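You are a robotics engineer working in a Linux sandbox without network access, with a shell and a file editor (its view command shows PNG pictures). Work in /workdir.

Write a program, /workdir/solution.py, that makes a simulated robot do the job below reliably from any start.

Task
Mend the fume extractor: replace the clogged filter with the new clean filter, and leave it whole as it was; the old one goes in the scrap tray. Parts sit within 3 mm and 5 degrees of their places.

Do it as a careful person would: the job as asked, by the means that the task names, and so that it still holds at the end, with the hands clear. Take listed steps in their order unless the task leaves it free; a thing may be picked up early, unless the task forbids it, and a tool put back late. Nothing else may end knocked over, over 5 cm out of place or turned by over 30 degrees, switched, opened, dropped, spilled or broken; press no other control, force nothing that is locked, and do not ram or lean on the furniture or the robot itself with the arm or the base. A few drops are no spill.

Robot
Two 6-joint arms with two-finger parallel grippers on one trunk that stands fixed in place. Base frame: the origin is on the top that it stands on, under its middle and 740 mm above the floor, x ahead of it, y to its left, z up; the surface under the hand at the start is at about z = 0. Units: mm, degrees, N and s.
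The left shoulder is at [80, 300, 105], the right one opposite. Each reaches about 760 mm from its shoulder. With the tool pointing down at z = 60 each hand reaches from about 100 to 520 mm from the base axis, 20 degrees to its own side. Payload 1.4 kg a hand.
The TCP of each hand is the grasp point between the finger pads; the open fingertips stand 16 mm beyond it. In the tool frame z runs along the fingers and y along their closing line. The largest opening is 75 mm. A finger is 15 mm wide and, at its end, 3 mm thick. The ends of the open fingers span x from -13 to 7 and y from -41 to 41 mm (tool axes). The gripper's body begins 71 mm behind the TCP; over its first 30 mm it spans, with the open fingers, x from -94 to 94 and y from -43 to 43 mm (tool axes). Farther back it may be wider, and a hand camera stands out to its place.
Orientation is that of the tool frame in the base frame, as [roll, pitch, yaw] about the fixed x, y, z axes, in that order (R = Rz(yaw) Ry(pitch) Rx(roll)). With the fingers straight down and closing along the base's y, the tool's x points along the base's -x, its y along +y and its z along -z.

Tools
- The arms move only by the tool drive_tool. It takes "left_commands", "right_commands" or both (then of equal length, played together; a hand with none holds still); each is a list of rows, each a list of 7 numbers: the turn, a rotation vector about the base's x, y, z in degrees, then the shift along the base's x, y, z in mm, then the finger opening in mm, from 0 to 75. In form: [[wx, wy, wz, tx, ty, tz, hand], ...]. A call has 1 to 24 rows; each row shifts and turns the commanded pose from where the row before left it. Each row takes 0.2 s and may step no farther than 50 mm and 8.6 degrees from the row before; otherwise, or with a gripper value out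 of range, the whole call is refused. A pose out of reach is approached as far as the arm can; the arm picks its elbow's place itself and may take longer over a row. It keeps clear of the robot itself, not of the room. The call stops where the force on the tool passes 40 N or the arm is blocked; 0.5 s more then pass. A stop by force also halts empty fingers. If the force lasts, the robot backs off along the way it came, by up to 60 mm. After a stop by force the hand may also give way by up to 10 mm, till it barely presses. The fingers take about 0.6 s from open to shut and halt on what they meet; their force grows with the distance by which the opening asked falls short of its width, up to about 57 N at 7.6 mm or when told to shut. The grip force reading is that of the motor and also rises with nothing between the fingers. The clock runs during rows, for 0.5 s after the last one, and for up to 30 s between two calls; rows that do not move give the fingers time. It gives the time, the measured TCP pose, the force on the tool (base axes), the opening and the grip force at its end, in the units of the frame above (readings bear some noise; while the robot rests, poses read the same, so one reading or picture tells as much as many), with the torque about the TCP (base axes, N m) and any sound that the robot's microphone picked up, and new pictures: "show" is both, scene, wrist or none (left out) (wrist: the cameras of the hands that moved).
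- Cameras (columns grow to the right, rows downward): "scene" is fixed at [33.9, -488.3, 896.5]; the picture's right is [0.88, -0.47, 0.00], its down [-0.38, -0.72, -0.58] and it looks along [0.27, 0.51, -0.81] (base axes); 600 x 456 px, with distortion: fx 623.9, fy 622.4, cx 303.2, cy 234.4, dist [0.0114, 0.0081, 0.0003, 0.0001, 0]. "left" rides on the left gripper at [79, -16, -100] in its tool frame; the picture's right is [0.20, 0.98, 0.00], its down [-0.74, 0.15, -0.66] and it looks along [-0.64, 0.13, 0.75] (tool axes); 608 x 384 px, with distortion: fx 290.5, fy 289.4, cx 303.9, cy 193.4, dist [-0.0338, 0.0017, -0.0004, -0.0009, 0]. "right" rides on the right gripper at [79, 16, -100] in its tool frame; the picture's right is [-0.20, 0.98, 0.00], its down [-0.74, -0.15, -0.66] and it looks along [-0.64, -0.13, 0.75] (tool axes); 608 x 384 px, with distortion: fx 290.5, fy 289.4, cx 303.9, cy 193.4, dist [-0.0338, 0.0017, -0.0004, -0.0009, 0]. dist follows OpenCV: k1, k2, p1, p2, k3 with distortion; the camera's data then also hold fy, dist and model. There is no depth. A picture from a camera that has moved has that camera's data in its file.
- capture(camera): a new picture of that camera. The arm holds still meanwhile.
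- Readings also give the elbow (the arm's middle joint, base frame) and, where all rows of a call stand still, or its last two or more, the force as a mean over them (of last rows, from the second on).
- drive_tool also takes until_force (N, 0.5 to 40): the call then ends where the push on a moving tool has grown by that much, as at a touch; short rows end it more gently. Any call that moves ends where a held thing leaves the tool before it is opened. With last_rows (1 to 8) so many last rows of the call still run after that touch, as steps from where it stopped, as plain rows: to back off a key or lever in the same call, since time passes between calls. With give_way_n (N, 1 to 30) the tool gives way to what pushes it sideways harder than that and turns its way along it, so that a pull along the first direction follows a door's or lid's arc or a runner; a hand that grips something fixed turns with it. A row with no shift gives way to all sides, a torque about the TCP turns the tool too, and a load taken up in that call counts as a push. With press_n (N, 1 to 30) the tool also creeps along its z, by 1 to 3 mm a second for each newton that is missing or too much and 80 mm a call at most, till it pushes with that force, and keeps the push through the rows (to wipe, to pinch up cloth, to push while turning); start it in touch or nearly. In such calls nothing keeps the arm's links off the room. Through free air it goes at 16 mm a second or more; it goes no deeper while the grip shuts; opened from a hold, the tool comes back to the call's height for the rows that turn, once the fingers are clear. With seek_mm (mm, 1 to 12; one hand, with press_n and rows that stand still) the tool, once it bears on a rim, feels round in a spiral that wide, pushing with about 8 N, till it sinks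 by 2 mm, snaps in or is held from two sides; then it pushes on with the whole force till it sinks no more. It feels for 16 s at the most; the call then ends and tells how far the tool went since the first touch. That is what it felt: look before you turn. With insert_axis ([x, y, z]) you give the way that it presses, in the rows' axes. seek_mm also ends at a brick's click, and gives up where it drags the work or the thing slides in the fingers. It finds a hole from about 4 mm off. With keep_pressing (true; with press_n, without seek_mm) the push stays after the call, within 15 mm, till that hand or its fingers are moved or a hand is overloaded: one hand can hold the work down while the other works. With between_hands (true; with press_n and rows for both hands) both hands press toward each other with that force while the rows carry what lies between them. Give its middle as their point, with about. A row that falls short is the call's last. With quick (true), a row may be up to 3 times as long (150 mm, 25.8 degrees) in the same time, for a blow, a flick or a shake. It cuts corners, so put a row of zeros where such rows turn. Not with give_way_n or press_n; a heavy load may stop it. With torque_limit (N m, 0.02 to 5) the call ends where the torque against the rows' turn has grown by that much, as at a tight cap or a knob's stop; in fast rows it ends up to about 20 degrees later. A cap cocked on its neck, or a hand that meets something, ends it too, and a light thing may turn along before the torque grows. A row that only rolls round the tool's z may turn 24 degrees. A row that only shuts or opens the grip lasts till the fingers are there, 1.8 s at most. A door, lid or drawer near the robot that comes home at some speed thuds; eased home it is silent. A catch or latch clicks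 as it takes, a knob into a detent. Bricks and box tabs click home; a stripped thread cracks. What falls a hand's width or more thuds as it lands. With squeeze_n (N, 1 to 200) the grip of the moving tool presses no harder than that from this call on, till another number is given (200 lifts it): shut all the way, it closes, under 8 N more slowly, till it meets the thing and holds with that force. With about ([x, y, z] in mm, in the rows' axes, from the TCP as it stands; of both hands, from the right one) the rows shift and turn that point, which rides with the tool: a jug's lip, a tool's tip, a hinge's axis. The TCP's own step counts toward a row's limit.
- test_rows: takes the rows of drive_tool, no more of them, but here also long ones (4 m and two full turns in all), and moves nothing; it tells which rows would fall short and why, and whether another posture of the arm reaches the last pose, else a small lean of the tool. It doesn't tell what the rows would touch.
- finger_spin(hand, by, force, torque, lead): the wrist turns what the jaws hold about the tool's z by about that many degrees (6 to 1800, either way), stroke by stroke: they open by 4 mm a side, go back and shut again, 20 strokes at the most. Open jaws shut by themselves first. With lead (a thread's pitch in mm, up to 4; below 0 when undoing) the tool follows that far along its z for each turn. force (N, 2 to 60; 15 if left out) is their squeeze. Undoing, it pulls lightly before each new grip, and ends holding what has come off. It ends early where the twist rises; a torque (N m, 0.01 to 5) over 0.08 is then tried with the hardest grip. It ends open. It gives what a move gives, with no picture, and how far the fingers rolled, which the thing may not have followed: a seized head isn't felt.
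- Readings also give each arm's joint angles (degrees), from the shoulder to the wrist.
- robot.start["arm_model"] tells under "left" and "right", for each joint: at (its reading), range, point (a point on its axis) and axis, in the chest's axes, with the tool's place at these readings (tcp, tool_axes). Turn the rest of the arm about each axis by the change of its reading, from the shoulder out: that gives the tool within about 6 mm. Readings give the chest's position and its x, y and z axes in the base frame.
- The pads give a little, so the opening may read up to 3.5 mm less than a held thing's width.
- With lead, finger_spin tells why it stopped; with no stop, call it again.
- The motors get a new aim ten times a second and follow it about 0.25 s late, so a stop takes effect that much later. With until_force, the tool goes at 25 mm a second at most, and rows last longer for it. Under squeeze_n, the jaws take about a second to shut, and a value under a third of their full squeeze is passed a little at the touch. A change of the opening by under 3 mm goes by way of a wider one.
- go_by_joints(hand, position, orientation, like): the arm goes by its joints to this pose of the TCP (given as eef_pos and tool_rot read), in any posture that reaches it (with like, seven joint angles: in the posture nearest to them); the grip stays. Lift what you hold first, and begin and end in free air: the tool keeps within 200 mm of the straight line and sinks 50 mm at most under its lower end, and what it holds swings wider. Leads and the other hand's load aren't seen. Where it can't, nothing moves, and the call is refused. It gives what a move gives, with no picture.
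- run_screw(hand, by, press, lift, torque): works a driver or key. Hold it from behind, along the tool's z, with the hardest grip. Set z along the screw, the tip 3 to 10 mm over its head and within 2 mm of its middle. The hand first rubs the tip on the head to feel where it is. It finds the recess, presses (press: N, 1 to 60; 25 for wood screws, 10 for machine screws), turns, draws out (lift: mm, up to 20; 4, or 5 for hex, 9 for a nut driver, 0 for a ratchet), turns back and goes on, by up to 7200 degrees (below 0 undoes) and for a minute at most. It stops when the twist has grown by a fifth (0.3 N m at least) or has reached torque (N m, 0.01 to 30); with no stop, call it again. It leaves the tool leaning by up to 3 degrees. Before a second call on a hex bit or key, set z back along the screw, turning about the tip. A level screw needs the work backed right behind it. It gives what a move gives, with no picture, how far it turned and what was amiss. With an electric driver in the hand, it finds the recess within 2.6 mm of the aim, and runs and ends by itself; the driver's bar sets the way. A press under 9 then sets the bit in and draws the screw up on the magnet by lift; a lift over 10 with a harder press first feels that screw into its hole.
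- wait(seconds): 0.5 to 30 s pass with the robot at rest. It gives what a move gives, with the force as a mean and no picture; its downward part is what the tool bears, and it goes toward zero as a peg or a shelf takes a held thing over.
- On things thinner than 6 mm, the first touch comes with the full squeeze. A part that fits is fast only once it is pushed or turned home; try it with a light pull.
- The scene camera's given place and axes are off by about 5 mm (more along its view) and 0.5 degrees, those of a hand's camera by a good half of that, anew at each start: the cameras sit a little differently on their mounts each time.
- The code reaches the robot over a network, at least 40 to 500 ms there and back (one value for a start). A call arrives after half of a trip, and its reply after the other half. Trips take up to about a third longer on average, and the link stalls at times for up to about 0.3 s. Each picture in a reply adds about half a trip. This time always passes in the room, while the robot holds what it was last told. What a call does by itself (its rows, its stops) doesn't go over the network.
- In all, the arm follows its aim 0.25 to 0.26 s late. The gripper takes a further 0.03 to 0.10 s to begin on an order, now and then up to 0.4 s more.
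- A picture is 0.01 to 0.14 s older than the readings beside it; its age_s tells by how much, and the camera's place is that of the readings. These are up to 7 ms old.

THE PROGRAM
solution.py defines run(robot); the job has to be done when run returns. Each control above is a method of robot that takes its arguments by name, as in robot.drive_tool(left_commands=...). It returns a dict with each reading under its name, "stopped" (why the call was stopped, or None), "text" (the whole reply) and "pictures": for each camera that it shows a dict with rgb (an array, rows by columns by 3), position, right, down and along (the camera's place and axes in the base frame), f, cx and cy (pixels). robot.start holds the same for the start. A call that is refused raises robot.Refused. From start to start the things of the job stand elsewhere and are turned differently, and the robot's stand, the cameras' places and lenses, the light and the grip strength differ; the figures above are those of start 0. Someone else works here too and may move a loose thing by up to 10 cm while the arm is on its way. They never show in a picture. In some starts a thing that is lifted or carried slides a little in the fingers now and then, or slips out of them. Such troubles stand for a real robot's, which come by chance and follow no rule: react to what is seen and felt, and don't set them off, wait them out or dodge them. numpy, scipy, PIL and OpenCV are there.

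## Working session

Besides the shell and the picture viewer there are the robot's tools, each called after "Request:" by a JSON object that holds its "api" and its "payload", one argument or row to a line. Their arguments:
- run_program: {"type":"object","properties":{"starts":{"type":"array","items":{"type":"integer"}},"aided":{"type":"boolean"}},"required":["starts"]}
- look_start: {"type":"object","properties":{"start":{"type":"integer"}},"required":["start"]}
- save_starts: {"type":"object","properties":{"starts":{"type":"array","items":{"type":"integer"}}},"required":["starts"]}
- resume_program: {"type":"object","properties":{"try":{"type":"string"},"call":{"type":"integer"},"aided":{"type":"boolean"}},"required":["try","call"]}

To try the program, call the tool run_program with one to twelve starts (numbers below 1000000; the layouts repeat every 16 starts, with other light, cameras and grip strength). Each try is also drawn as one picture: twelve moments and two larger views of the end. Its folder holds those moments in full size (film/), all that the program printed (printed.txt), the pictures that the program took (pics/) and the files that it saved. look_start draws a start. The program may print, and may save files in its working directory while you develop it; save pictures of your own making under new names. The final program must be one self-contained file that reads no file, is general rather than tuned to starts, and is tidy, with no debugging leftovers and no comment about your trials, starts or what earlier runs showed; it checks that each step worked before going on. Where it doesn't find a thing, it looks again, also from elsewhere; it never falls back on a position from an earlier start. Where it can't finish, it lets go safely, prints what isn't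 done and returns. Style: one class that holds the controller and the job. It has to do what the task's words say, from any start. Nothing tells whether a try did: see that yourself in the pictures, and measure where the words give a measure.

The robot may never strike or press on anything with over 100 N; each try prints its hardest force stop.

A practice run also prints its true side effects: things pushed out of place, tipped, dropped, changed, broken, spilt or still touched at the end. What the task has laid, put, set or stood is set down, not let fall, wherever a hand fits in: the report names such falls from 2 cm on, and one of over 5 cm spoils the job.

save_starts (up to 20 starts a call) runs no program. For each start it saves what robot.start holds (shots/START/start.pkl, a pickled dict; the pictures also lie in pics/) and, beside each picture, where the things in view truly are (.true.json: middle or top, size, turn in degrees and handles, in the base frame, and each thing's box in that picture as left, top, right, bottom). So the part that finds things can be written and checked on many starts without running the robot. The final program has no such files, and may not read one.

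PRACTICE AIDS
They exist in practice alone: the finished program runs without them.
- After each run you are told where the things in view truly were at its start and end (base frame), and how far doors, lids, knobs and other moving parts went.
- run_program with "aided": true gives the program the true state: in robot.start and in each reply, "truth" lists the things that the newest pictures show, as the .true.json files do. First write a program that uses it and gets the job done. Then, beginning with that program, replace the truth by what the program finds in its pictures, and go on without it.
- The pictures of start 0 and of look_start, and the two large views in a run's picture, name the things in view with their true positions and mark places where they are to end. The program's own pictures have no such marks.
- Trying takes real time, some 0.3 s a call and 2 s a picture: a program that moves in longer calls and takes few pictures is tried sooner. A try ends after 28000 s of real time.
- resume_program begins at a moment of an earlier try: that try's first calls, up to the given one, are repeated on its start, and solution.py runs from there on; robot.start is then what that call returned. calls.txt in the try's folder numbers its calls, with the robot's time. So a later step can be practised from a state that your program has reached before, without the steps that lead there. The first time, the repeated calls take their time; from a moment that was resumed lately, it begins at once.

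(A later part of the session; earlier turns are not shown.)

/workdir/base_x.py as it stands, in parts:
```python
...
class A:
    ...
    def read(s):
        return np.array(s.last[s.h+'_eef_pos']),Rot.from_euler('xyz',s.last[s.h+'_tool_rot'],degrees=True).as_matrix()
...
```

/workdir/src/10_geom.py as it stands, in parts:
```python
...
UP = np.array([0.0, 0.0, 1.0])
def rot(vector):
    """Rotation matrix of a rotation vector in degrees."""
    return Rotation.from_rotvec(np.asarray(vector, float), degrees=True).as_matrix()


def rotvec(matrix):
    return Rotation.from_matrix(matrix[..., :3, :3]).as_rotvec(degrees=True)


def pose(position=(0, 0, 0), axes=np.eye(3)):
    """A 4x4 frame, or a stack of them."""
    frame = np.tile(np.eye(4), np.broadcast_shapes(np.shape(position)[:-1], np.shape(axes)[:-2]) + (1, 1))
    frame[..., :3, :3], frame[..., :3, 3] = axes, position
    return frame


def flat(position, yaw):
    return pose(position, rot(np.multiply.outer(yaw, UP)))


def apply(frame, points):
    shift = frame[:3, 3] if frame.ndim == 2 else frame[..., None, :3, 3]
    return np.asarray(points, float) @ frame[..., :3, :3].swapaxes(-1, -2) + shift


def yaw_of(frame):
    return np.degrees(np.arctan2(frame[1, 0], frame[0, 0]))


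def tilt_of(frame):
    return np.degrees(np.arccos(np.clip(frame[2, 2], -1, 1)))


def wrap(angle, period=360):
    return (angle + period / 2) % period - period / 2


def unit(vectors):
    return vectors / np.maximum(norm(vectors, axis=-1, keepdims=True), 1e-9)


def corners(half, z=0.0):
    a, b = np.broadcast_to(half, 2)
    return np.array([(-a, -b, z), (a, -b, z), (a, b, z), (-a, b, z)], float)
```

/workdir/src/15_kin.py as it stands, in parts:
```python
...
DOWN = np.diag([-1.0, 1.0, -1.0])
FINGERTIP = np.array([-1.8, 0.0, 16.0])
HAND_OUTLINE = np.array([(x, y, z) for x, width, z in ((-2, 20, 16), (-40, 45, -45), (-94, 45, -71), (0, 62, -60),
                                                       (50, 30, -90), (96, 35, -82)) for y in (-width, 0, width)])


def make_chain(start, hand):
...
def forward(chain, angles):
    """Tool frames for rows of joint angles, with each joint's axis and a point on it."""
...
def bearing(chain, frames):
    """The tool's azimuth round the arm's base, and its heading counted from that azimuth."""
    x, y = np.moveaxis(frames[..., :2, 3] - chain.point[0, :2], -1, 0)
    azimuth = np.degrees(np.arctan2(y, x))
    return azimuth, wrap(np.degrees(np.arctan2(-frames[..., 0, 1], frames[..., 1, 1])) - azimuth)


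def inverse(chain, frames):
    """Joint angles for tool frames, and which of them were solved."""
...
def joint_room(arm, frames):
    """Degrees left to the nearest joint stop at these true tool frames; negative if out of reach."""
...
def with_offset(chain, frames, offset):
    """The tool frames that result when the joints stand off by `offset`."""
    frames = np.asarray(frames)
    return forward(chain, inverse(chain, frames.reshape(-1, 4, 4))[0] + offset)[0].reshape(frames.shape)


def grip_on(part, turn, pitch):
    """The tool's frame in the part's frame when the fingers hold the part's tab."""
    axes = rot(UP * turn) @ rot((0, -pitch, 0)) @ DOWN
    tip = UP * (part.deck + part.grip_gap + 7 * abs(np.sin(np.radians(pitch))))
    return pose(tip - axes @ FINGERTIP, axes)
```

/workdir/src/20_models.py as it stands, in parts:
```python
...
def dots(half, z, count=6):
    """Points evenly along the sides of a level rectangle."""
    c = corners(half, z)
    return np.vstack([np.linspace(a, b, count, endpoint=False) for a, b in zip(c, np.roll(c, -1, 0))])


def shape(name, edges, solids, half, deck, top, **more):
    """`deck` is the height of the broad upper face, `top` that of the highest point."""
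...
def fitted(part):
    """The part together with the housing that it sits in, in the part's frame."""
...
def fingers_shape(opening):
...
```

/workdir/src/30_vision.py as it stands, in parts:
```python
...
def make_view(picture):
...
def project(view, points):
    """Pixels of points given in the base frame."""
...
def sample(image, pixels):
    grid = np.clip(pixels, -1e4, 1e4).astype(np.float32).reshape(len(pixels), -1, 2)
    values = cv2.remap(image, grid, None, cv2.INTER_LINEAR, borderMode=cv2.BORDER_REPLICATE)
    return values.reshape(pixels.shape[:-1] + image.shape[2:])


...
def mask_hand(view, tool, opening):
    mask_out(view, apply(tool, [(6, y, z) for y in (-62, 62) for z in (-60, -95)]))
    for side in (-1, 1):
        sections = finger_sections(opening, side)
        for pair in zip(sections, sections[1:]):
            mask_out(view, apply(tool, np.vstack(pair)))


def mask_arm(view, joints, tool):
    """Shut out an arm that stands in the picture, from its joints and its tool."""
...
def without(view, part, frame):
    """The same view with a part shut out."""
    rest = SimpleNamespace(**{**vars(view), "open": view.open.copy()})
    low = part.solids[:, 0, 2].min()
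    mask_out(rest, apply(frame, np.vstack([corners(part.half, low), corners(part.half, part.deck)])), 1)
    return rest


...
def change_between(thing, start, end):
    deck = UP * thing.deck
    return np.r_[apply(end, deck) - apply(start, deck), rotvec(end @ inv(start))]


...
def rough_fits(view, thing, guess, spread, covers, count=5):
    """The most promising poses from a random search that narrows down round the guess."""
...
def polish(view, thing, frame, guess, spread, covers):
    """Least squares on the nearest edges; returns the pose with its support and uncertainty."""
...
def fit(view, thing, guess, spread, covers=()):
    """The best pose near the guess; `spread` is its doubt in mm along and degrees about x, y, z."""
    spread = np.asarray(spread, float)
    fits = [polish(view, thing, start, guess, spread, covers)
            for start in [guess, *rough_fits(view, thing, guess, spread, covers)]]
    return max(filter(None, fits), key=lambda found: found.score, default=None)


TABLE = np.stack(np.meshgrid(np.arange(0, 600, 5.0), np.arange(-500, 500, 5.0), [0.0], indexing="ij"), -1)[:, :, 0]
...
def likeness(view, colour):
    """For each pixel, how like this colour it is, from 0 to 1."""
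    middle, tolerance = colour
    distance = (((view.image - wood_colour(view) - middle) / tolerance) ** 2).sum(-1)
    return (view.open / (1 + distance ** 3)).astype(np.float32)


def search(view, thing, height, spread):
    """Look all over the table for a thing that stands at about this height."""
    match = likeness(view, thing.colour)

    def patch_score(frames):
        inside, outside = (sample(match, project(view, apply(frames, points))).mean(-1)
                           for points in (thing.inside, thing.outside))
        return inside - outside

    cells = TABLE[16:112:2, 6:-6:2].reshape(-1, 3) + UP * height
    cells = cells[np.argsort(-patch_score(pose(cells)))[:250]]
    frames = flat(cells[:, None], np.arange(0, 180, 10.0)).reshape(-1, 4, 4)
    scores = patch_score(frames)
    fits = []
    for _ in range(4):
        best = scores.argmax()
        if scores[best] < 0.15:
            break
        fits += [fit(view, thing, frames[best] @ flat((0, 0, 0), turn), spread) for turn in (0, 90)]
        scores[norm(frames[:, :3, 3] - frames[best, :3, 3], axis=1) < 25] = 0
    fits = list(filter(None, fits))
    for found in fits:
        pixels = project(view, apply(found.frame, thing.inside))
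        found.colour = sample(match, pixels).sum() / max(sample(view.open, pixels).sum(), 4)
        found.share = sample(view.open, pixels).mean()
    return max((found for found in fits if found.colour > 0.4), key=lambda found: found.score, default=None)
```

```bash
cd /workdir && df -h . | tail -1 && python - <<'E'
s=open('src/30_vision.py').read()
a=s.index('    fits = list(filter(None, fits))\n    for found in fits:')
s=s[:a]+'''    return best_of(found for found in fits if found and coloured(view, thing, found.frame, match))


def coloured(view, thing, frame, match):
    pixels = project(view, apply(frame, thing.inside))
    return sample(match, pixels).sum() > 0.3 * max(sample(view.open, pixels).sum(), 4)


def best_of(fits):
    """The best of the fits that can be trusted, if there is one."""
    trusted = [found for found in fits if found and found.support > 0.5 and found.score > 10]
    return max(trusted, key=lambda found: found.score, default=None)

'''
s=s.replace('''    fits = [polish(view, thing, start, guess, spread, covers)
            for start in [guess, *rough_fits(view, thing, guess, spread, covers)]]
    return max(filter(None, fits), key=lambda found: found.score, default=None)
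''','''    return best_of(polish(view, thing, start, guess, spread, covers)
                   for start in [guess, *rough_fits(view, thing, guess, spread, covers)])
''')
open('src/30_vision.py','w').write(s)
s=open('src/10_geom.py').read()
s=s.replace('''def apply(''','''def raised(frame, height):
    return pose(UP * height) @ frame


def apply(''').replace('''def unit(''','''def turned_like(frame, model, period):
    """Of the frames that look the same every `period` degrees, the one that lies most like the model."""
    return frame @ flat((0, 0, 0), period * round(wrap(yaw_of(model) - yaw_of(frame)) / period))


def unit(''')
open('src/10_geom.py','w').write(s)
s=open('src/15_kin.py').read()
s=s.replace('''HAND_OUTLINE = np.array([(x, y, z) for x, width, z in ((-2, 20, 16), (-40, 45, -45), (-94, 45, -71), (0, 62, -60),
                                                       (50, 30, -90), (96, 35, -82)) for y in (-width, 0, width)])
''','''HAND_OUTLINE = np.array([(x, y, z) for x, width, z in (
    (-2, 20, 16), (5, 26, -7), (-30, 22, -7), (-39, 23, -17), (-48, 24, -27), (-66, 30, -47), (5, 43, -47),
    (-94, 45, -71), (0, 62, -60), (50, 30, -90), (96, 35, -82)) for y in (-width, 0, width)])
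''')
s+='''
def leaned(arm, frames):
    """The tool frames, each leaning outward just as far as the arm needs to reach it."""
    outward = unit((frames[:, :3, 3] - arm.chain.point[0]) * (1, 1, 0))
    leans = np.arange(0, 41, 3)
    turns = rot((leans[:, None, None] * np.cross(outward, UP)).reshape(-1, 3)).reshape(len(leans), -1, 3, 3)
    options = pose(frames[:, :3, 3], turns @ frames[:, :3, :3])
    merit = np.minimum(joint_room(arm, options), 1.5) - 0.01 * leans[:, None]
    return options[merit.argmax(0), np.arange(len(frames))]


def way_between(chain, start, end):
    """Tool frames along a line that keeps off the arm's base; the wrist turns the way that is open to it."""
    ends = np.array([start, end])
    azimuths, headings = bearing(chain, ends)
    yaws = azimuths + headings
    count = int(max(norm(end[:2, 3] - start[:2, 3]) / 22, abs(yaws[1] - yaws[0]) / 6)) + 2
    positions = np.linspace(start[:3, 3], end[:3, 3], count)
    outward = (positions - chain.point[0]) * (1, 1, 0)
    radii = norm(outward, axis=1)
    positions += unit(outward) * (min(185, radii[0], radii[-1]) - radii).clip(0)[:, None]
    yaw = bearing(chain, pose(positions))[0] + np.linspace(*headings, count)
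    first, last = rot(np.outer(-yaws, UP)) @ ends[:, :3, :3]
    tilts = rot(np.linspace(np.zeros(3), rotvec(last @ first.T), count)) @ first
    return pose(positions, rot(np.outer(yaw, UP)) @ tilts)

'''
open('src/15_kin.py','w').write(s)
E
cat > src/40_job.py <<'E'
# ---------------------------------------------------------------- the job

PITCHES = (0, 8, -8, 16, -16, 24, -24)
OPENING = 36
AMPLE = 10  # degrees of joint room beyond which a posture gets no better
JOINT_DOUBT = np.array([0.5, 0.7, 1.0, 2.2, 2.2, 1.0])

# How far a thing may lie from where it is expected: mm along and degrees about x, y, z.
IN_SCENE = (8, 8, 2, 0.5, 0.5, 6)
FIRST_SIGHT = (10, 10, 6, 2.5, 2.5, 5)
FOLLOWED = (2.5, 2.5, 2.5, 1, 1, 1.5)
FALLEN = (14, 14, 10, 9, 9, 10)

# Where the left hand rests and where it looks from, as x, y, z and yaw; mirrored for the right.
REST = (245, 340, 165, 0)
LOOKOUTS = ((240, 170, 195, -30), (370, 230, 195, -15), (240, 190, 195, -110), (330, 90, 195, -55))


class FilterChange:
    """Drives both arms by what the cameras show, and changes the extractor's filter.

    Frames are kept in the base frame as the things truly stand. Each arm learns how far
    its joint readings are off, and the last millimetres go by its own camera.
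    A step that fails raises RuntimeError and is tried again from a fresh look.
    """

    def __init__(self, robot):
        self.robot = robot
        self.reply = robot.start
        self.arms = [self.make_arm(hand, side) for hand, side in (("left", 1), ("right", -1))]
        self.place = {}
        self.lost = {thing.name for thing in (HOUSING, TRAY, CLEAN)}
        self.seated = [CLOGGED, GRILLE]
        self.scene_shift = None
        self.wood = np.zeros(TABLE.shape[:2], bool)

    def make_arm(self, hand, side):
        arm = SimpleNamespace(hand=hand, side=side, chain=make_chain(self.reply, hand), offset=np.zeros(6),
                              doubt=np.diag(JOINT_DOUBT ** 2), mount=np.eye(4), opening=self.reply[hand + "_opening"],
                              load=None, held=None, resting=False)
        view, tool = make_view(self.reply["pictures"][hand]), self.reading(arm)
        fingers = fit(view, fingers_shape(arm.opening), tool, (3, 3, 3, 0.3, 0.3, 0.3))
        if fingers:
            arm.mount = inv(view.frame) @ tool @ inv(fingers.frame) @ view.frame
        return arm

    # ---- moving

    def reading(self, arm):
        axes = Rotation.from_euler("xyz", self.reply[arm.hand + "_tool_rot"], degrees=True)
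        return pose(self.reply[arm.hand + "_eef_pos"], axes.as_matrix())

    def tool(self, arm):
        return with_offset(arm.chain, self.reading(arm), arm.offset)

    def drive(self, arm, path, stride=30, **options):
        """Move the tool through these frames, from where it is read to be; tells whether it was stopped."""
        rows, now = [], self.reading(arm)
        for aim in with_offset(arm.chain, path, -arm.offset):
            step = np.r_[rotvec(aim @ inv(now)), aim[:3, 3] - now[:3, 3]]
            count = int(max(norm(step[:3]) / 7, norm(step[3:]) / stride)) + 1
            rows += [[*(step / count).tolist(), arm.opening]] * count
            now = aim
        return self.send(arm, rows + [[0] * 6 + [arm.opening]] * 2, **options)

    def send(self, arm, rows, **options):
        arm.resting = False
        for first in range(0, len(rows), 24):
            self.reply = self.robot.drive_tool(**{arm.hand + "_commands": rows[first:first + 24]}, **options)
            self.check_grip(arm)
            if self.reply["stopped"]:
                return True
        return False

    def check_grip(self, arm):
        if arm.load and self.reply[arm.hand + "_opening"] < arm.load.tab - 5:
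            part, arm.load = arm.load, None
            self.place[part.name] = self.tool(arm) @ arm.held
            self.lost.add(part.name)
            raise RuntimeError(f"the {part.name} slipped out of the fingers")

    def set_fingers(self, arm, opening):
        arm.opening = opening
        self.send(arm, [[0] * 6 + [opening]] * 4)

    def rise(self, arm, height):
        self.drive(arm, leaned(arm, np.array([raised(self.tool(arm), h) for h in (height / 2, height)])), stride=14)

    def headroom(self, arm, path):
        """How much higher each frame of the path has to be for the hand and its load to pass over all."""
        body = HAND_OUTLINE
        if arm.load:
            body = np.vstack([body, apply(arm.held, dots(arm.load.half, 0, 4))])
        points = apply(path, body)
        floor = np.full(points.shape[:2], 55.0 if arm.load and HOUSING.name not in self.lost else 130.0)
        for thing in (HOUSING, GRILLE, CLOGGED, CLEAN):
            if thing.name in self.place and thing is not arm.load:
                frame = self.place[thing.name]
                top = apply(frame, np.vstack([corners(thing.half, thing.deck), UP * thing.top]))[:, 2].max()
                over = np.abs(apply(inv(flat(frame[:3, 3], yaw_of(frame))), points)[..., :2]).max(-1) < thing.half + 30
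                floor[over] = np.maximum(floor[over], top + 17)
        return (floor - points[..., 2]).max(1)

    def travel(self, arm, end):
        """Go up, across and down to a tool frame, with the other arm out of the way."""
        upright = way_between(arm.chain, self.tool(arm), end)
        apart = np.abs(np.subtract.outer(*[np.arange(len(upright))] * 2))
        for _ in range(3):
            needed = upright[:, 2, 3] + self.headroom(arm, leaned(arm, upright)).clip(0)
            upright[:, 2, 3] = (needed - 22 * (apart - 1).clip(0)).max(1)
        if self.drive(arm, leaned(arm, np.array([*upright, end]))):
            raise RuntimeError(f"the {arm.hand} arm was stopped on its way")

    def go_to_post(self, arm, post):
        x, y, z, yaw = post
        self.travel(arm, flat((x, y * arm.side, z), yaw * arm.side) @ pose(axes=DOWN))
        arm.resting = post == REST

    def rest(self, but=None):
        for arm in self.arms:
            if arm is not but and not arm.resting:
                self.go_to_post(arm, REST)

    # ---- seeing

    def hand_view(self, arm):
        """A new picture from the hand's camera; brings the held part's place up to date and shuts it out."""
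        self.reply = self.robot.capture(camera=arm.hand)
        self.check_grip(arm)
        view, tool = make_view(self.reply["pictures"][arm.hand]), self.tool(arm)
        view.frame = tool @ inv(self.reading(arm)) @ view.frame @ arm.mount
        mask_hand(view, tool, self.reply[arm.hand + "_opening"])
        if not arm.load:
            return view
        guess = tool @ arm.held
        covers = self.covers(guess)
        found = best_of(fit(view, arm.load, guess, spread, covers) for spread in ((1.5,) * 6, (5, 5, 5, 5, 5, 2)))
        if found:
            arm.held = inv(tool) @ found.frame
        return view if self.sunk(arm.load, tool @ arm.held) else without(view, arm.load, tool @ arm.held)

    def covers(self, frame):
        """The housing, if it may hide some of a part that lies at this frame."""
        housing = self.place.get(HOUSING.name)
        return [(HOUSING, housing)] if housing is not None and norm(housing[:2, 3] - frame[:2, 3]) < 200 else []

    def sunk(self, part, frame):
        return any(norm(housing[:2, 3] - frame[:2, 3]) < 20 and frame[2, 3] + part.deck < housing[2, 3] + HOUSING.top
                   for _, housing in self.covers(frame))

    def scene_view(self):
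        """A new picture from the fixed camera, with the arms shut out; notes where the table is bare."""
        self.reply = self.robot.capture(camera="scene")
        view = make_view(self.reply["pictures"]["scene"])
        if self.scene_shift is not None:
            view.frame = pose(self.scene_shift) @ view.frame
        for arm in self.arms:
            tool = self.tool(arm)
            mask_arm(view, forward(arm.chain, inverse(arm.chain, tool[None])[0])[2][0], tool)
            if arm.load:
                view = without(view, arm.load, tool @ arm.held)
        pixels = project(view, TABLE + (0 if self.scene_shift is None else self.scene_shift))
        seen = sample(view.open, pixels) > 0
        self.wood[seen] = sample(likeness(view, WOOD), pixels)[seen] > 0.25
        return view

    def look_of(self, thing):
        """The shape that a thing shows at present, and how high that shape's frame lies over the thing's."""
        if self.seated and (thing is HOUSING or thing in self.seated):
            top = self.seated[-1]
            return fitted(top), top.seat - (0 if thing is HOUSING else thing.seat)
        return thing, 0

    def note(self, thing, frame):
        """Keep a thing's place; the housing and the parts that sit in it go together."""
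        if any(thing is part for part in self.seated):
            thing, frame = HOUSING, frame @ pose(-UP * thing.seat)
        if thing.name in self.place:
            frame = turned_like(frame, self.place[thing.name], 90 if thing is HOUSING and not self.seated else 180)
        self.place[thing.name] = frame
        self.lost.discard(thing.name)
        if thing is HOUSING:
            self.place.update({part.name: frame @ pose(UP * part.seat) for part in self.seated})

    def spot(self, view, thing, spread):
        """Search a whole picture for a thing."""
        look, lift = self.look_of(thing)
        heights = (lift,) if thing is HOUSING or thing is TRAY else (3, 90) if spread is FALLEN else (3,)
        found = best_of(search(view, look, height, spread) for height in heights)
        if found:
            found.frame = found.frame @ pose(-UP * lift)
        return found

    def find(self, *things):
        """Look for those of the things whose place is not known, from ever more viewpoints."""
        tour = [(None, None), (None, REST)] + [(arm, post) for post in LOOKOUTS for arm in self.arms]
        for mover, post in tour:
            missing = [thing for thing in things if thing.name in self.lost]
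            if not missing:
                return
            if post:
                self.rest(but=mover)
            if mover:
                self.go_to_post(mover, post)
            views = [(self.scene_view(), IN_SCENE)]
            views += [(self.hand_view(arm), FIRST_SIGHT) for arm in ([mover] if mover else self.arms)]
            for thing in missing:
                found = best_of(self.spot(view, thing, spread) for view, spread in views)
                if not found and thing.name in self.place and thing is not HOUSING and thing is not TRAY:
                    found = best_of(self.spot(view, thing, FALLEN) for view, _ in views)
                if found:
                    self.note(thing, found.frame)
        for thing in things:
            if thing.name in self.lost:
                raise RuntimeError(f"the {thing.name} is nowhere to be seen")

    def follow(self, view, thing, spread):
        """Find a thing near its known place in a hand's picture."""
        look, lift = self.look_of(thing)
        guess = self.place[thing.name] @ pose(UP * lift)
        covers = self.covers(guess) if look is thing and thing is not HOUSING else []
        found = fit(view, look, guess, spread, covers)
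        if found:
            found.frame = found.frame @ pose(-UP * lift)
        return found

    def sight(self, arm, thing, spread):
        """The thing's place as the hand's camera shows it now."""
        view = self.hand_view(arm)
        found = self.follow(view, thing, spread)
        whole = HOUSING if any(thing is part for part in self.seated) else thing
        if not found or found.support < 0.6 or spread is FIRST_SIGHT and not arm.load:
            other = self.spot(view, whole, FIRST_SIGHT)
            if other and (not found or other.score > found.score + 5):
                thing, found = whole, other
        if not found:
            self.lost.add(whole.name)
            raise RuntimeError(f"the {whole.name} is not where it was")
        self.note(thing, found.frame)
        return found

    def calibrate(self, arm, thing, height):
        """A thing that stands level at a known height shows how far the arm's joints are off."""
        before, frame = self.tool(arm), self.place[thing.name]
        _, (axes,), (points,) = forward(arm.chain, inverse(arm.chain, before[None])[0])
        middle = apply(frame, UP * thing.deck)
        effect = np.vstack([np.radians(np.cross(axes, middle - points))[:, 2], axes[:, 0], axes[:, 1]])
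        miss = np.r_[height + thing.deck - middle[2], np.degrees(np.cross(frame[:3, 2], UP))[:2]]
        arm.doubt += np.diag((0.15 * JOINT_DOUBT) ** 2)
        weight = inv(effect @ arm.doubt @ effect.T + np.diag([2.0 if thing is HOUSING else 3.5, 0.4, 0.4]) ** 2)
        if miss @ weight @ miss < 12:
            gain = arm.doubt @ effect.T @ weight
            arm.offset += gain @ miss
            arm.doubt -= gain @ effect @ arm.doubt
            self.note(thing, self.tool(arm) @ inv(before) @ frame)

    # ---- planning

    def ease(self, arm, frames, grips):
        """For each frame of a part and each grip: how well the arm gets there, negative if it does not."""
        tools = frames[:, None] @ grips
        room = joint_room(arm, tools)
        high = frames[:, 2, 3] > 40
        if high.any():
            clear = tools[high].copy()
            clear[..., 2, 3] += (HOUSING.top + 6 - frames[high, 2, 3]).clip(0)[:, None]
            room[high] = np.minimum(room[high], joint_room(arm, clear) + 4)
        points = apply(inv(self.place[HOUSING.name]) @ tools, HAND_OUTLINE)
        across, above = np.abs(points[..., :2]).max(-1), points[..., 2] - HOUSING.top
        gap = np.maximum(np.abs(across - 59.5) - 8.5, above).min(-1)
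        return np.minimum(np.minimum(room, 2 * (gap - 4)), AMPLE)

    def goals(self, part, target):
        """The frames in which a part may end in the housing or in the tray, each with its merit."""
        if target is TRAY:
            shifts = np.array([(x, y, TRAY.floor) for x in (-10, 0, 10) for y in (-22, 0, 22)])
            frames = flat(shifts[:, None], np.arange(0, 360, 90)).reshape(-1, 4, 4)
            return self.level(TRAY) @ frames, -0.1 * norm(frames[:, :2, 3], axis=1)
        return self.level(HOUSING) @ flat(UP * part.seat, np.array([0, 180])), np.array([0, -2 * (part is GRILLE)])

    def level(self, thing):
        frame = self.place[thing.name]
        return flat(apply(frame, UP * thing.deck) * (1, 1, 0), yaw_of(frame))

    def free_spots(self, part):
        """Frames in which a part would lie on bare table, each with its merit."""
        table = TABLE + (0 if self.scene_shift is None else self.scene_shift)
        free = ndimage.binary_closing(self.wood, np.ones((2, 2)))
        for thing in (HOUSING, TRAY, GRILLE, CLOGGED, CLEAN):
            if thing.name in self.place and thing is not part:
                free &= (np.abs(apply(inv(self.level(thing)), table)[..., :2]) > thing.half).any(-1)
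        space = 5 * ndimage.distance_transform_edt(free).astype(np.float32)
        frames = flat(table[26:92:4, 22:-22:4].reshape(-1, 1, 3), np.arange(0, 180, 30.0)).reshape(-1, 4, 4)
        footprint = np.vstack([dots(part.half, 0, 8), dots(part.half * 0.6, 0, 4), dots(part.half * 0.2, 0, 1)])
        margin = sample(space, (apply(frames, footprint) - table[0, 0])[..., 1::-1] / 5).min(1)
        for arm in self.arms:
            margin[norm(frames[:, :2, 3] - arm.chain.point[0, :2], axis=1) < 170] = 0
        best = np.argsort(-margin)[:min(600, (margin > 10).sum())]
        return frames[best], 0.3 * (margin[best].clip(0, 32) - 32)

    def prospects(self, part, target, holds):
        """For each (arm, grips): the value of each grip, where it would take the part, and if that is the end."""
        grips, cost = self.grips(part)
        goals, merit = self.goals(part, target or HOUSING)
        options = []
        for arm, own in holds:
            value = self.ease(arm, goals, own) + merit[:, None]
            options.append([(v, goals[k], True) for v, k in zip(value.max(0) - 100 * (not target), value.argmax(0))])
        return options

    def grips(self, part):
        choices = [(turn, pitch) for turn in (0, 180) for pitch in PITCHES]
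        return np.array([grip_on(part, *choice) for choice in choices]), 0.25 * np.abs(choices)[:, 1]
E
cat > t15.py <<'E'
from refine import *
s=start(2);arm=SimpleNamespace(chain=make_chain(s,'left'),offset=np.zeros(6))
R=np.random.default_rng(0)
F=flat(np.c_[R.uniform(130,450,8400),R.uniform(-400,400,8400),np.zeros(8400)],R.uniform(0,360,8400))@grip_on(CLEAN,0,0)
t=time.time();r=joint_room(arm,F);print(time.time()-t,(r>0).mean())
for z in(30,100,130,150,165,195):
    print(z,joint_room(arm,np.array([flat((60+r,300,z),0)@pose(axes=DOWN) for r in range(140,561,30)])).round())
E
python t15.py
```

```text
/dev/vda        252G  1.6G   80G   2% /
0.1625676155090332 0.45571428571428574
30 [ 32.  34.  35.  35.  34.  32.  30.  27.  23.  17.  10. -90. -90. -90. -90.]
100 [ 15.  17.  18.  18.  18.  17.  15.  12.   7.   1. -90. -90. -90. -90. -90.]
130 [  8.  10.  11.  11.  11.  10.   8.   4.  -0. -10. -90. -90. -90. -90. -90.]
150 [  4.   6.   7.   7.   6.   5.   3.  -1.  -6. -90. -90. -90. -90. -90. -90.]
165 [  0.   2.   3.   3.   3.   2.  -1.  -5. -12. -90. -90. -90. -90. -90. -90.]
195 [ -6.  -5.  -4.  -4.  -4.  -6.  -9. -14. -90. -90. -90. -90. -90. -90. -90.]
```

```bash
cd /workdir && python - <<'E'
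s=open('src/40_job.py').read()
a=s.index('    def ease(self');b=s.index('    def goals(')
s=s[:a]+'''    def holds(self, part):
        """The ways of holding a part by its tab."""
        return [SimpleNamespace(arm=arm, grip=grip_on(part, turn, pitch), cost=0.25 * abs(pitch))
                for arm in self.arms for turn in (0, 180) for pitch in PITCHES]

    def ease(self, hold, frames):
        """How well a hold serves at each of these frames of the part; far below zero where it does not."""
        tools = frames @ hold.grip
        room = joint_room(hold.arm, tools)
        high = frames[:, 2, 3] > 40
        if high.any():
            over_rim = pose(np.outer((HOUSING.top + 6 - frames[high, 2, 3]).clip(0), UP)) @ tools[high]
            room[high] = np.minimum(room[high], 1.5 * joint_room(hold.arm, over_rim))
        points = apply(inv(self.place[HOUSING.name]) @ tools, HAND_OUTLINE)
        across, above = np.abs(points[..., :2]).max(-1), points[..., 2] - HOUSING.top
        gap = np.maximum(np.abs(across - 59.5) - 8.5, above).min(-1)
        room = np.minimum(room, 2 * (gap - 3))
        return np.minimum(room, AMPLE) - hold.cost + UNFIT * (room < 2)

'''+s[b:]
a=s.index('        best = np.argsort(-margin)')
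s=s[:a]+'''        best = np.argsort(-margin)[:min(500, (margin > 10).sum())]
        frames = np.vstack([frames[best], frames[best] @ flat((0, 0, 0), 180)])
        return frames, np.tile(0.3 * (margin[best].clip(0, 32) - 32), 2)

    def route(self, part, target, holds):
        """The best hold, where it takes the part next, and whether that is the target.

        With no target, or one that the hold cannot reach, the part goes to a bare spot of the
        table from which it can be taken on.
        """
        def ease(ways, frames):
            return np.array([self.ease(hold, frames) for hold in ways])

        def both(a, b):
            return np.minimum(a, b) + 0.05 * np.maximum(a, b)

        def best(values, frames, final):
            hold, frame = np.unravel_index(values.argmax(), values.shape)
            return SimpleNamespace(value=values.max(), hold=holds[hold], goal=frames[frame], final=final)

        source = self.place[part.name]
        take = AMPLE if holds[0].arm.load else ease(holds, source[None])
        goals, merit = self.goals(part, target or HOUSING)
        plans = [best(both(take, ease(holds, goals)) + merit, goals, True)] if target else []
        if not plans or plans[0].value < AMPLE - DETOUR:
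            self.scene_view()
            spots, space = self.free_spots(part)
            if len(spots):
                later = self.holds(part)
                onward = both(ease(later, spots), (ease(later, goals) + merit).max(1, keepdims=True)).max(0)
                way = sum(norm(spots[:, :2, 3] - end[:2, 3], axis=1) for end in (source, goals[0]))
                values = both(both(take, ease(holds, spots)), onward) + space - 0.004 * way - DETOUR
                plans.append(best(values, spots, not target))
        plan = max(plans, key=lambda option: option.value, default=None)
        if not plan or plan.value < UNFIT / 2:
            raise RuntimeError(f"there is no way to take the {part.name} on")
        return plan

    # ---- handling

    def arrive(self, arm, thing, end):
        """Travel to a thing and take a first close look at it."""
        expected = self.place[thing.name]
        self.travel(arm, end)
        self.sight(arm, thing, FIRST_SIGHT)
        if thing is HOUSING or any(thing is part for part in self.seated):
            self.calibrate(arm, HOUSING, 0)
        elif thing is not TRAY:
            self.calibrate(arm, thing, 2)
        change = change_between(thing, expected, self.place[thing.name])
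        if self.scene_shift is None:
            self.tie_scene(change[:3] * (1, 1, 0))
        if norm(change[:3]) > 35 or norm(change[3:]) > 14:
            raise RuntimeError(f"the {thing.name} has moved")

    def tie_scene(self, shift):
        """Make the fixed camera agree with the hand's on where the extractor stands."""
        self.scene_shift = shift * (norm(shift) < 35)
        for thing in (TRAY, CLEAN):
            if thing.name in self.place:
                self.place[thing.name] = pose(self.scene_shift) @ self.place[thing.name]

    def pick(self, part, hold):
        arm = hold.arm
        self.rest(but=arm)
        arm.opening = OPENING
        self.arrive(arm, part, raised(self.place[part.name], 60) @ hold.grip @ pose((22, 0, 0)))
        if self.ease(hold, self.place[part.name][None]) < UNFIT / 2:
            raise RuntimeError(f"the {part.name} needs another hold")
        for gap in (28, 10, 0, 0, 0, 0):
            aim = self.place[part.name] @ raised(hold.grip, gap)
            self.drive(arm, leaned(arm, aim[None]), stride=12)
            self.sight(arm, part, FOLLOWED)
            now = inv(self.place[part.name]) @ self.tool(arm)
            miss = apply(now, FINGERTIP) - apply(hold.grip, FINGERTIP)
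            if (np.abs(miss) < (3.5, 2, 1.8)).all() and norm(rotvec(now @ inv(hold.grip))) < 2.5:
                break
        if norm(miss) > 7:
            raise RuntimeError(f"the fingers do not get round the {part.name}'s tab")
        self.set_fingers(arm, 0)
        if abs(self.reply[arm.hand + "_opening"] - part.tab + 1) > 3:
            self.set_fingers(arm, OPENING)
            raise RuntimeError(f"the fingers did not shut on the {part.name}'s tab")
        frame = self.place[part.name]
        arm.load, arm.held = part, inv(self.tool(arm)) @ frame
        self.seated = [other for other in self.seated if other is not part]
        self.rise(arm, 20 + max(HOUSING.top - frame[2, 3], 0) * self.sunk(part, frame))
        self.hand_view(arm)

    def press_down(self, arm, aim):
        """Lower the held part toward a tool frame till it bears on something."""
        self.drive(arm, [raised(aim, -25)], stride=4, until_force=6)

    def let_go(self, arm):
        part, arm.load = arm.load, None
        self.place[part.name] = self.tool(arm) @ arm.held
        self.set_fingers(arm, OPENING)
        self.rise(arm, 45)

    def set_down(self, arm, goal):
        """Lay the held part on the level surface at this frame."""
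        self.drive(arm, leaned(arm, (raised(goal, 14) @ inv(arm.held))[None]), stride=14)
        for _ in range(3):
            self.press_down(arm, goal @ inv(arm.held))
            gap = (self.tool(arm) @ arm.held)[2, 3] - goal[2, 3]
            if gap < 5:
                break
        if gap > 14:
            self.rise(arm, 25)
            raise RuntimeError(f"something lies under the {arm.load.name}")
        self.let_go(arm)

    def lay_aside(self, arm, goal):
        part = arm.load
        self.travel(arm, raised(goal, 50) @ inv(arm.held))
        self.hand_view(arm)
        self.set_down(arm, goal)
        self.sight(arm, part, FOLLOWED)

    def scrap(self, arm, goal):
        part, slot = arm.load, inv(self.level(TRAY)) @ goal
        self.arrive(arm, TRAY, raised(goal, 60) @ inv(arm.held))
        self.set_down(arm, self.level(TRAY) @ slot)
        self.sight(arm, part, FOLLOWED)
        outline = apply(inv(self.level(TRAY)) @ self.place[part.name], corners(part.half))
        if (np.abs(outline) > (*TRAY.half, 18)).any():
            raise RuntimeError(f"the {part.name} does not lie in the tray")

    def seat(self, arm, goal):
        """Line the held part up over the housing by the camera, and lower it into its seat."""
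        part, slot = arm.load, inv(self.level(HOUSING)) @ goal
        rim = HOUSING.top - part.seat

        def aim(height):
            return self.place[HOUSING.name] @ raised(slot, height) @ inv(arm.held)

        def misfit():
            """Where the corners of the held part's foot lie, counted from their places in the seat."""
            self.sight(arm, HOUSING, FOLLOWED)
            foot = corners(50)
            return apply(inv(self.place[HOUSING.name] @ slot) @ self.tool(arm) @ arm.held, foot) - foot

        self.arrive(arm, HOUSING, aim(rim + 22))
        for _ in range(5):
            for gap in (13, 8, 5, 4, 3, 3):
                self.drive(arm, [aim(rim + gap)], stride=6)
                miss = misfit()
                if gap < 6 and np.abs(miss[:, :2]).max() < 1.5:
                    break
            for _ in range(3):
                self.press_down(arm, aim(0))
                height = misfit()[:, 2].max()
                if height < 2.5 or height > rim - 2:
                    break
            if height < max(2.5, rim - 25):
                self.let_go(arm)
                return self.check_seat(arm, part, slot)
            self.rise(arm, rim + 16 - height)
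            misfit()
        raise RuntimeError(f"the {part.name} does not go in")

    def check_seat(self, arm, part, slot):
        view = self.hand_view(arm)
        self.sight(arm, part, FOLLOWED, view)
        frame = self.place[part.name]
        self.sight(arm, HOUSING, FOLLOWED, view if self.sunk(part, frame) else without(view, part, frame))
        miss = inv(self.place[HOUSING.name] @ slot) @ frame
        if norm(miss[:3, 3]) > 2.5 or norm(rotvec(miss)) > 2.5:
            raise RuntimeError(f"the {part.name} does not sit right")
        self.seated.append(part)

    def carry(self, part, target):
        """Take the part one leg of its way; tells whether it has arrived."""
        self.find(*filter(None, (HOUSING, part, target)))
        arm = next((arm for arm in self.arms if arm.load), None)
        if not arm:
            hold = self.route(part, target, self.holds(part)).hold
            self.pick(part, hold)
            arm = hold.arm
        self.rest(but=arm)
        plan = self.route(part, target, [SimpleNamespace(arm=arm, grip=inv(arm.held), cost=0)])
        deliver = self.lay_aside if not (target and plan.final) else self.scrap if target is TRAY else self.seat
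        deliver(arm, plan.goal)
        return plan.final

    def bring(self, part, target):
        """Bring a part into the housing, into the tray or, with no target, onto the table."""
        for _ in range(10):
            try:
                if self.carry(part, target):
                    return True
            except (RuntimeError, self.robot.Refused) as trouble:
                print(f"Trying again: {trouble}.")
                for arm in self.arms:
                    if not arm.load:
                        arm.opening = OPENING
        return False

    def withdraw(self):
        """Set down whatever is still held, and take the hands clear."""
        for arm in self.arms:
            try:
                if arm.load:
                    hold = SimpleNamespace(arm=arm, grip=inv(arm.held), cost=0)
                    self.lay_aside(arm, self.route(arm.load, None, [hold]).goal)
            except (RuntimeError, self.robot.Refused):
                if arm.load:
                    self.press_down(arm, raised(self.tool(arm), -(self.tool(arm) @ arm.held)[2, 3]))
                    self.let_go(arm)
        self.rest()

    def work(self):
        steps = [("take the grille off", GRILLE, None), ("put the clogged filter in the scrap tray", CLOGGED, TRAY),
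                 ("fit the clean filter", CLEAN, HOUSING), ("put the grille back", GRILLE, HOUSING)]
        try:
            self.scene_view()
            self.rest()
            self.find(HOUSING, TRAY, CLEAN)
        except (RuntimeError, self.robot.Refused) as trouble:
            print(f"Before starting: {trouble}.")
        else:
            while steps and self.bring(*steps[0][1:]):
                steps.pop(0)
        try:
            self.withdraw()
        except (RuntimeError, self.robot.Refused) as trouble:
            steps.append((f"take the hands clear ({trouble})",))
        print("Not done: " + "; ".join(step[0] for step in steps) if steps else "The filter is changed.")


def run(robot):
    FilterChange(robot).work()
'''
s=s.replace('''JOINT_DOUBT =''','''DETOUR = 5  # what setting a part down on the way costs, in the same measure
UNFIT = -100
JOINT_DOUBT =''')
s=s.replace('''    def sight(self, arm, thing, spread):
        """The thing's place as the hand's camera shows it now."""
        view = self.hand_view(arm)
''','''    def sight(self, arm, thing, spread, view=None):
        """Note the thing's place as the hand's camera shows it now."""
        view = view or self.hand_view(arm)
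''').replace("        self.note(thing, found.frame)\n        return found\n","        self.note(thing, found.frame)\n")
s=s.replace("if self.seated and (thing is HOUSING or thing in self.seated):","if self.seated and self.whole(thing) is HOUSING:")
s=s.replace("        if any(thing is part for part in self.seated):\n            thing, frame","        if self.whole(thing) is not thing:\n            thing, frame")
s=s.replace("whole = HOUSING if any(thing is part for part in self.seated) else thing","whole = self.whole(thing)")
s=s.replace("if thing is HOUSING or any(thing is part for part in self.seated):","if self.whole(thing) is HOUSING:")
s=s.replace('''    def look_of(self, thing):''','''    def whole(self, thing):
        """The housing for a part that sits in it, else the thing itself."""
        return HOUSING if any(thing is part for part in self.seated) else thing

    def look_of(self, thing):''')
s=s.replace('''        heights = (lift,) if thing is HOUSING or thing is TRAY else (3, 90) if spread is FALLEN else (3,)
        found = best_of(search(view, look, height, spread) for height in heights)
''','''        if thing is HOUSING or thing is TRAY:
            found = search(view, look, lift, spread)
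        else:
            covers = [(HOUSING, self.place[HOUSING.name])] if HOUSING.name in self.place else []
            heights = (8, 50, 88) if spread is FALLEN else (3,)
            found = best_of(search(view, look, height, spread, covers) for height in heights)
''')
open('src/40_job.py','w').write(s)
s=open('src/30_vision.py').read()
s=s.replace("def search(view, thing, height, spread):","def search(view, thing, height, spread, covers=()):").replace("turn), spread) for turn in (0, 90)]","turn), spread, covers) for turn in (0, 90)]")
open('src/30_vision.py','w').write(s)
E
cat > dev_tail.py <<'E'


# ======== DEV LOGGING (not part of the final program)
import pickle, time, traceback
np.set_printoptions(suppress=True, precision=1, linewidth=200)
_TRUE = {'extractor': 'fume extractor', 'grille': 'intake grille'}
class _Proxy:
    def __init__(s, robot):
        s.r = robot; s.start = robot.start; s.Refused = robot.Refused; s.log = [('start', {}, s.pack(robot.start))]
    def pack(s, r):
        r = dict(r)
        if r.get('pictures'):
            r['pictures'] = {k: {**p, 'rgb': cv2.imencode('.png', np.asarray(p['rgb']))[1]} for k, p in r['pictures'].items()}
        return r
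    def __getattr__(s, n):
        def f(**k):
            r = getattr(s.r, n)(**k); s.log.append((n, k, s.pack(r)))
            if n != 'capture':
                x = [l for l in r['text'].split('\n') if 'reach' in l or 'sound' in l or 'heard' in l or 'microphone' in l]
                if r['stopped'] or x:
                    h = 'left' if 'left_commands' in k else 'right'
                    print('   #%d' % (len(s.log) - 1), str(r['stopped'])[:75], x or '', r[h + '_wrist_force'])
            return r
        return f
def _truth(c, name):
    for t in c.reply.get('truth') or []:
        if t['name'] == _TRUE.get(name, name):
            return flat([*t['centre'][:2], t['centre'][2] - t['size'][2] / 2], t['yaw'])
def _six(f):
    return ' '.join('%5.1f' % v for v in np.r_[f[:3, 3], rotvec(f)])
def _wrap(name, before=None, after=None):
    old = getattr(FilterChange, name)
    def f(c, *a, **k):
        if before: before(c, *a, **k)
        r = old(c, *a, **k)
        if after: after(c, r, *a, **k)
        return r
    setattr(FilterChange, name, f)
_n = lambda c: '#%d t%.0f' % (len(c.robot.log) - 1, c.reply['time_s'])
_last = {}
def _a_follow(c, r, view, thing, spread): _last['f'] = r
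def _a_sight(c, r, arm, thing, spread, view=None):
    f = _last.get('f'); P = c.place[thing.name]; s = '  %s %s s%.2f n%d' % (_n(c), thing.name[:7], f.support if f else 0, f.points if f else 0)
    s += ' at %s tilt %.1f yaw %.1f' % (P[:3, 3], tilt_of(P), yaw_of(P))
    T = _truth(c, thing.name)
    if T is not None and spread is FIRST_SIGHT: s += ' err %s' % (P[:3, 3] - T[:3, 3])
    if arm.load:
        R = inv(P) @ c.tool(arm) @ arm.held; R = turned_like(R, np.eye(4), 90); s += ' | part ' + _six(R)
    elif hasattr(thing, 'tab'): s += ' | tip %s' % (apply(inv(P) @ c.tool(arm), FINGERTIP) - UP * thing.deck)
    print(s)
def _a_cal(c, r, arm, thing, height):
    P = c.place[thing.name]; T = _truth(c, thing.name)
    print('  cal', arm.hand, arm.offset, 'z %.1f tilt %.1f' % (P[2, 3], tilt_of(P)), '' if T is None else P[:3, 3] - T[:3, 3])
def _a_route(c, r, part, target, holds):
    g = r.hold.grip
    print(_n(c), 'route', part.name, r.hold.arm.hand, 'pitch %.0f' % np.degrees(np.arcsin(g[2, 0])), 'value %.1f' % r.value, 'goal', r.goal[:3, 3], '%.0f' % yaw_of(r.goal), r.final)
def _a_view(c, r, arm):
    if arm.load:
        if _last.get('part') is arm.load:
            d = inv(_last['held']) @ arm.held
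            if norm(d[:3, 3]) > 1.2 or norm(rotvec(d)) > 1.2: print('   held changed', _six(d))
        _last['held'] = arm.held
    _last['part'] = arm.load
def _a_find(c, r, *things):
    if _last.get('miss'): print(_n(c), 'found', {k: (c.place[k][:3, 3], round(yaw_of(c.place[k])), round(tilt_of(c.place[k]))) for k in _last['miss']})
def _b_find(c, *things): _last['miss'] = [t.name for t in things if t.name in c.lost]
_wrap('follow', None, _a_follow); _wrap('sight', None, _a_sight); _wrap('calibrate', None, _a_cal); _wrap('route', None, _a_route)
_wrap('hand_view', None, _a_view); _wrap('find', _b_find, _a_find)
_wrap('let_go', lambda c, arm: print(_n(c), 'let go', _six(c.tool(arm) @ arm.held)))
_wrap('set_fingers', None, lambda c, r, arm, o: o or print(_n(c), 'shut', c.reply[arm.hand + '_opening'], c.reply[arm.hand + '_grasp_force']))
_wrap('tie_scene', None, lambda c, r, s: print('  scene shift', s))
_run = run
def run(robot):
    p = _Proxy(robot)
    try:
        _run(p)
    except Exception:
        print(traceback.format_exc())
    finally:
        pickle.dump(p.log, open('log.pkl', 'wb'))
E
cat > build.sh <<'E'
#!/bin/bash
# build.sh [dev]
cd /workdir; python - "$1" <<'P'
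import glob,sys
s='\n\n'.join(open(f).read().rstrip('\n')+'\n' for f in sorted(glob.glob('src/*.py')))
if sys.argv[1]=='dev': s+=open('dev_tail.py').read()
open('solution.py','w').write(s);compile(s,'solution.py','exec');print(len(s.split('\n')),'lines')
P
E
chmod +x build.sh; ./build.sh dev
python -m pyflakes solution.py 2>&1 | head
```

```text
1194 lines
python3.13: No module named pyflakes
```

Request:
{"api": "run_program", "payload": {
  "starts": [2],
  "aided": true
}}

```text
start 2: the program ran to its end; ended at 0 s after 1 calls; force stops 0; side effects: none; picture: runs/004_start2/film.png
truly, at the start (base frame, mm): fume extractor middle [200.0, -11.0, 46.0], turned -129.0 degrees; clean filter middle [267.0, 283.0, 22.0], turned -99.0 degrees; intake grille middle [200.0, -11.0, 100.0], turned -129.0 degrees; clogged filter middle [200.0, -11.0, 67.0], turned -129.0 degrees; scrap top [346.0, -258.0, 4.0], turned -89.0 degrees; scrap tray middle [346.0, -258.0, 14.0], turned -89.0 degrees; blue parts board middle [310.0, 308.0, 5.0], turned -81.0 degrees; extractor leaflet middle [578.0, 85.0, 133.0], turned -90.0 degrees; orange t-shirt middle [464.0, -559.0, 39.0], its own corners (two of the hem, then the upper outer ends) [[440.0, -499.0, 5.0], [487.0, -550.0, 5.0], [454.0, -667.0, 5.0], [425.0, -584.0, 5.0]], the middle of its top edge [443.0, -575.0, 81.0], 17% lying open; washing basket middle [372.0, -578.0, 43.0], turned -90.0 degrees; green t-shirt middle [257.0, -588.0, 39.0], its own corners (two of the hem, then the upper outer ends) [[338.0, -593.0, 6.0], [262.0, -611.0, 5.0], [241.0, -490.0, 5.0], [318.0, -661.0, 7.0]], the middle of its top edge [165.0, -535.0, 6.0], 17% lying open
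truly, at the end (base frame, mm): fume extractor middle [200.0, -11.0, 46.0], turned -129.0 degrees; clean filter middle [267.0, 283.0, 22.0], turned -99.0 degrees; intake grille middle [200.0, -11.0, 100.0], turned -129.0 degrees; clogged filter middle [200.0, -11.0, 67.0], turned -129.0 degrees; scrap top [346.0, -258.0, 4.0], turned -89.0 degrees; scrap tray middle [346.0, -258.0, 14.0], turned -89.0 degrees; blue parts board middle [310.0, 308.0, 5.0], turned -81.0 degrees; extractor leaflet middle [578.0, 85.0, 133.0], turned -90.0 degrees; orange t-shirt middle [464.0, -559.0, 39.0], its own corners (two of the hem, then the upper outer ends) [[440.0, -499.0, 5.0], [487.0, -550.0, 5.0], [454.0, -667.0, 5.0], [425.0, -584.0, 5.0]], the middle of its top edge [443.0, -575.0, 81.0], 17% lying open; washing basket middle [372.0, -578.0, 43.0], turned -90.0 degrees; green t-shirt middle [257.0, -588.0, 39.0], its own corners (two of the hem, then the upper outer ends) [[338.0, -593.0, 6.0], [262.0, -611.0, 5.0], [241.0, -490.0, 5.0], [318.0, -661.0, 7.0]], the middle of its top edge [165.0, -535.0, 6.0], 17% lying open
Traceback (most recent call last):
  File "solution.py", line 1189, in run
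    _run(p)
    ~~~~^^^
  File "solution.py", line 1113, in run
    FilterChange(robot).work()
    ~~~~~~~~~~~~~~~~~~~~~~~~^^
  File "solution.py", line 1097, in work
    self.scene_view()
    ~~~~~~~~~~~~~~~^^
  File "solution.py", line 730, in scene_view
    tool = self.tool(arm)
  File "solution.py", line 626, in tool
    return with_offset(arm.chain, self.reading(arm), arm.offset)
                                  ~~~~~~~~~~~~^^^^^
  File "solution.py", line 622, in reading
    axes = Rotation.from_euler("xyz", self.reply[arm.hand + "_tool_rot"], degrees=True)
                                      ~~~~~~~~~~^^^^^^^^^^^^^^^^^^^^^^^^
KeyError: 'left_tool_rot'
```

```bash
cd /workdir && wc -l src/*; python - <<'E'
import pickle
L=pickle.load(open('runs/004_start2/log.pkl','rb'));r=L[1][2]
print({k:(v if k not in('pictures','truth') else '...') for k,v in r.items()});print({k:v for k,v in r['pictures']['scene'].items() if k!='rgb'})
E
sed -n 1,40p src/15_kin.py | head -5; grep -c "" solution.py; grep -n "^def \|^class " solution.py | awk -F'[ (]' '{print $2}' | sort | uniq -d
```

```text
    8 src/00_head.py
   59 src/10_geom.py
  106 src/15_kin.py
  148 src/20_models.py
  244 src/30_vision.py
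  543 src/40_job.py
 1108 total
{'stopped': None, 'text': 'taken', 'taken': '', 'truth': '...', 'pictures': '...'}
{'position': array([ -17.5,   53. , 1066.7]), 'right': array([-0.2457, -0.9693,  0.    ]), 'down': array([-0.937 ,  0.2375, -0.2562]), 'along': array([ 0.2483, -0.0629, -0.9666]), 'f': 620.0, 'cx': 303.2, 'cy': 234.4, 'fy': 618.5, 'dist': array([0.0114, 0.0081, 0.0003, 0.0001, 0.    ]), 'model': 'radial', 'age_s': 0.081}
# ---------------------------------------------------------------- kinematics

JOINTS = [0, 1, 3, 4, 5, 6]
DOWN = np.diag([-1.0, 1.0, -1.0])
FINGERTIP = np.array([-1.8, 0.0, 16.0])
1193
run
```

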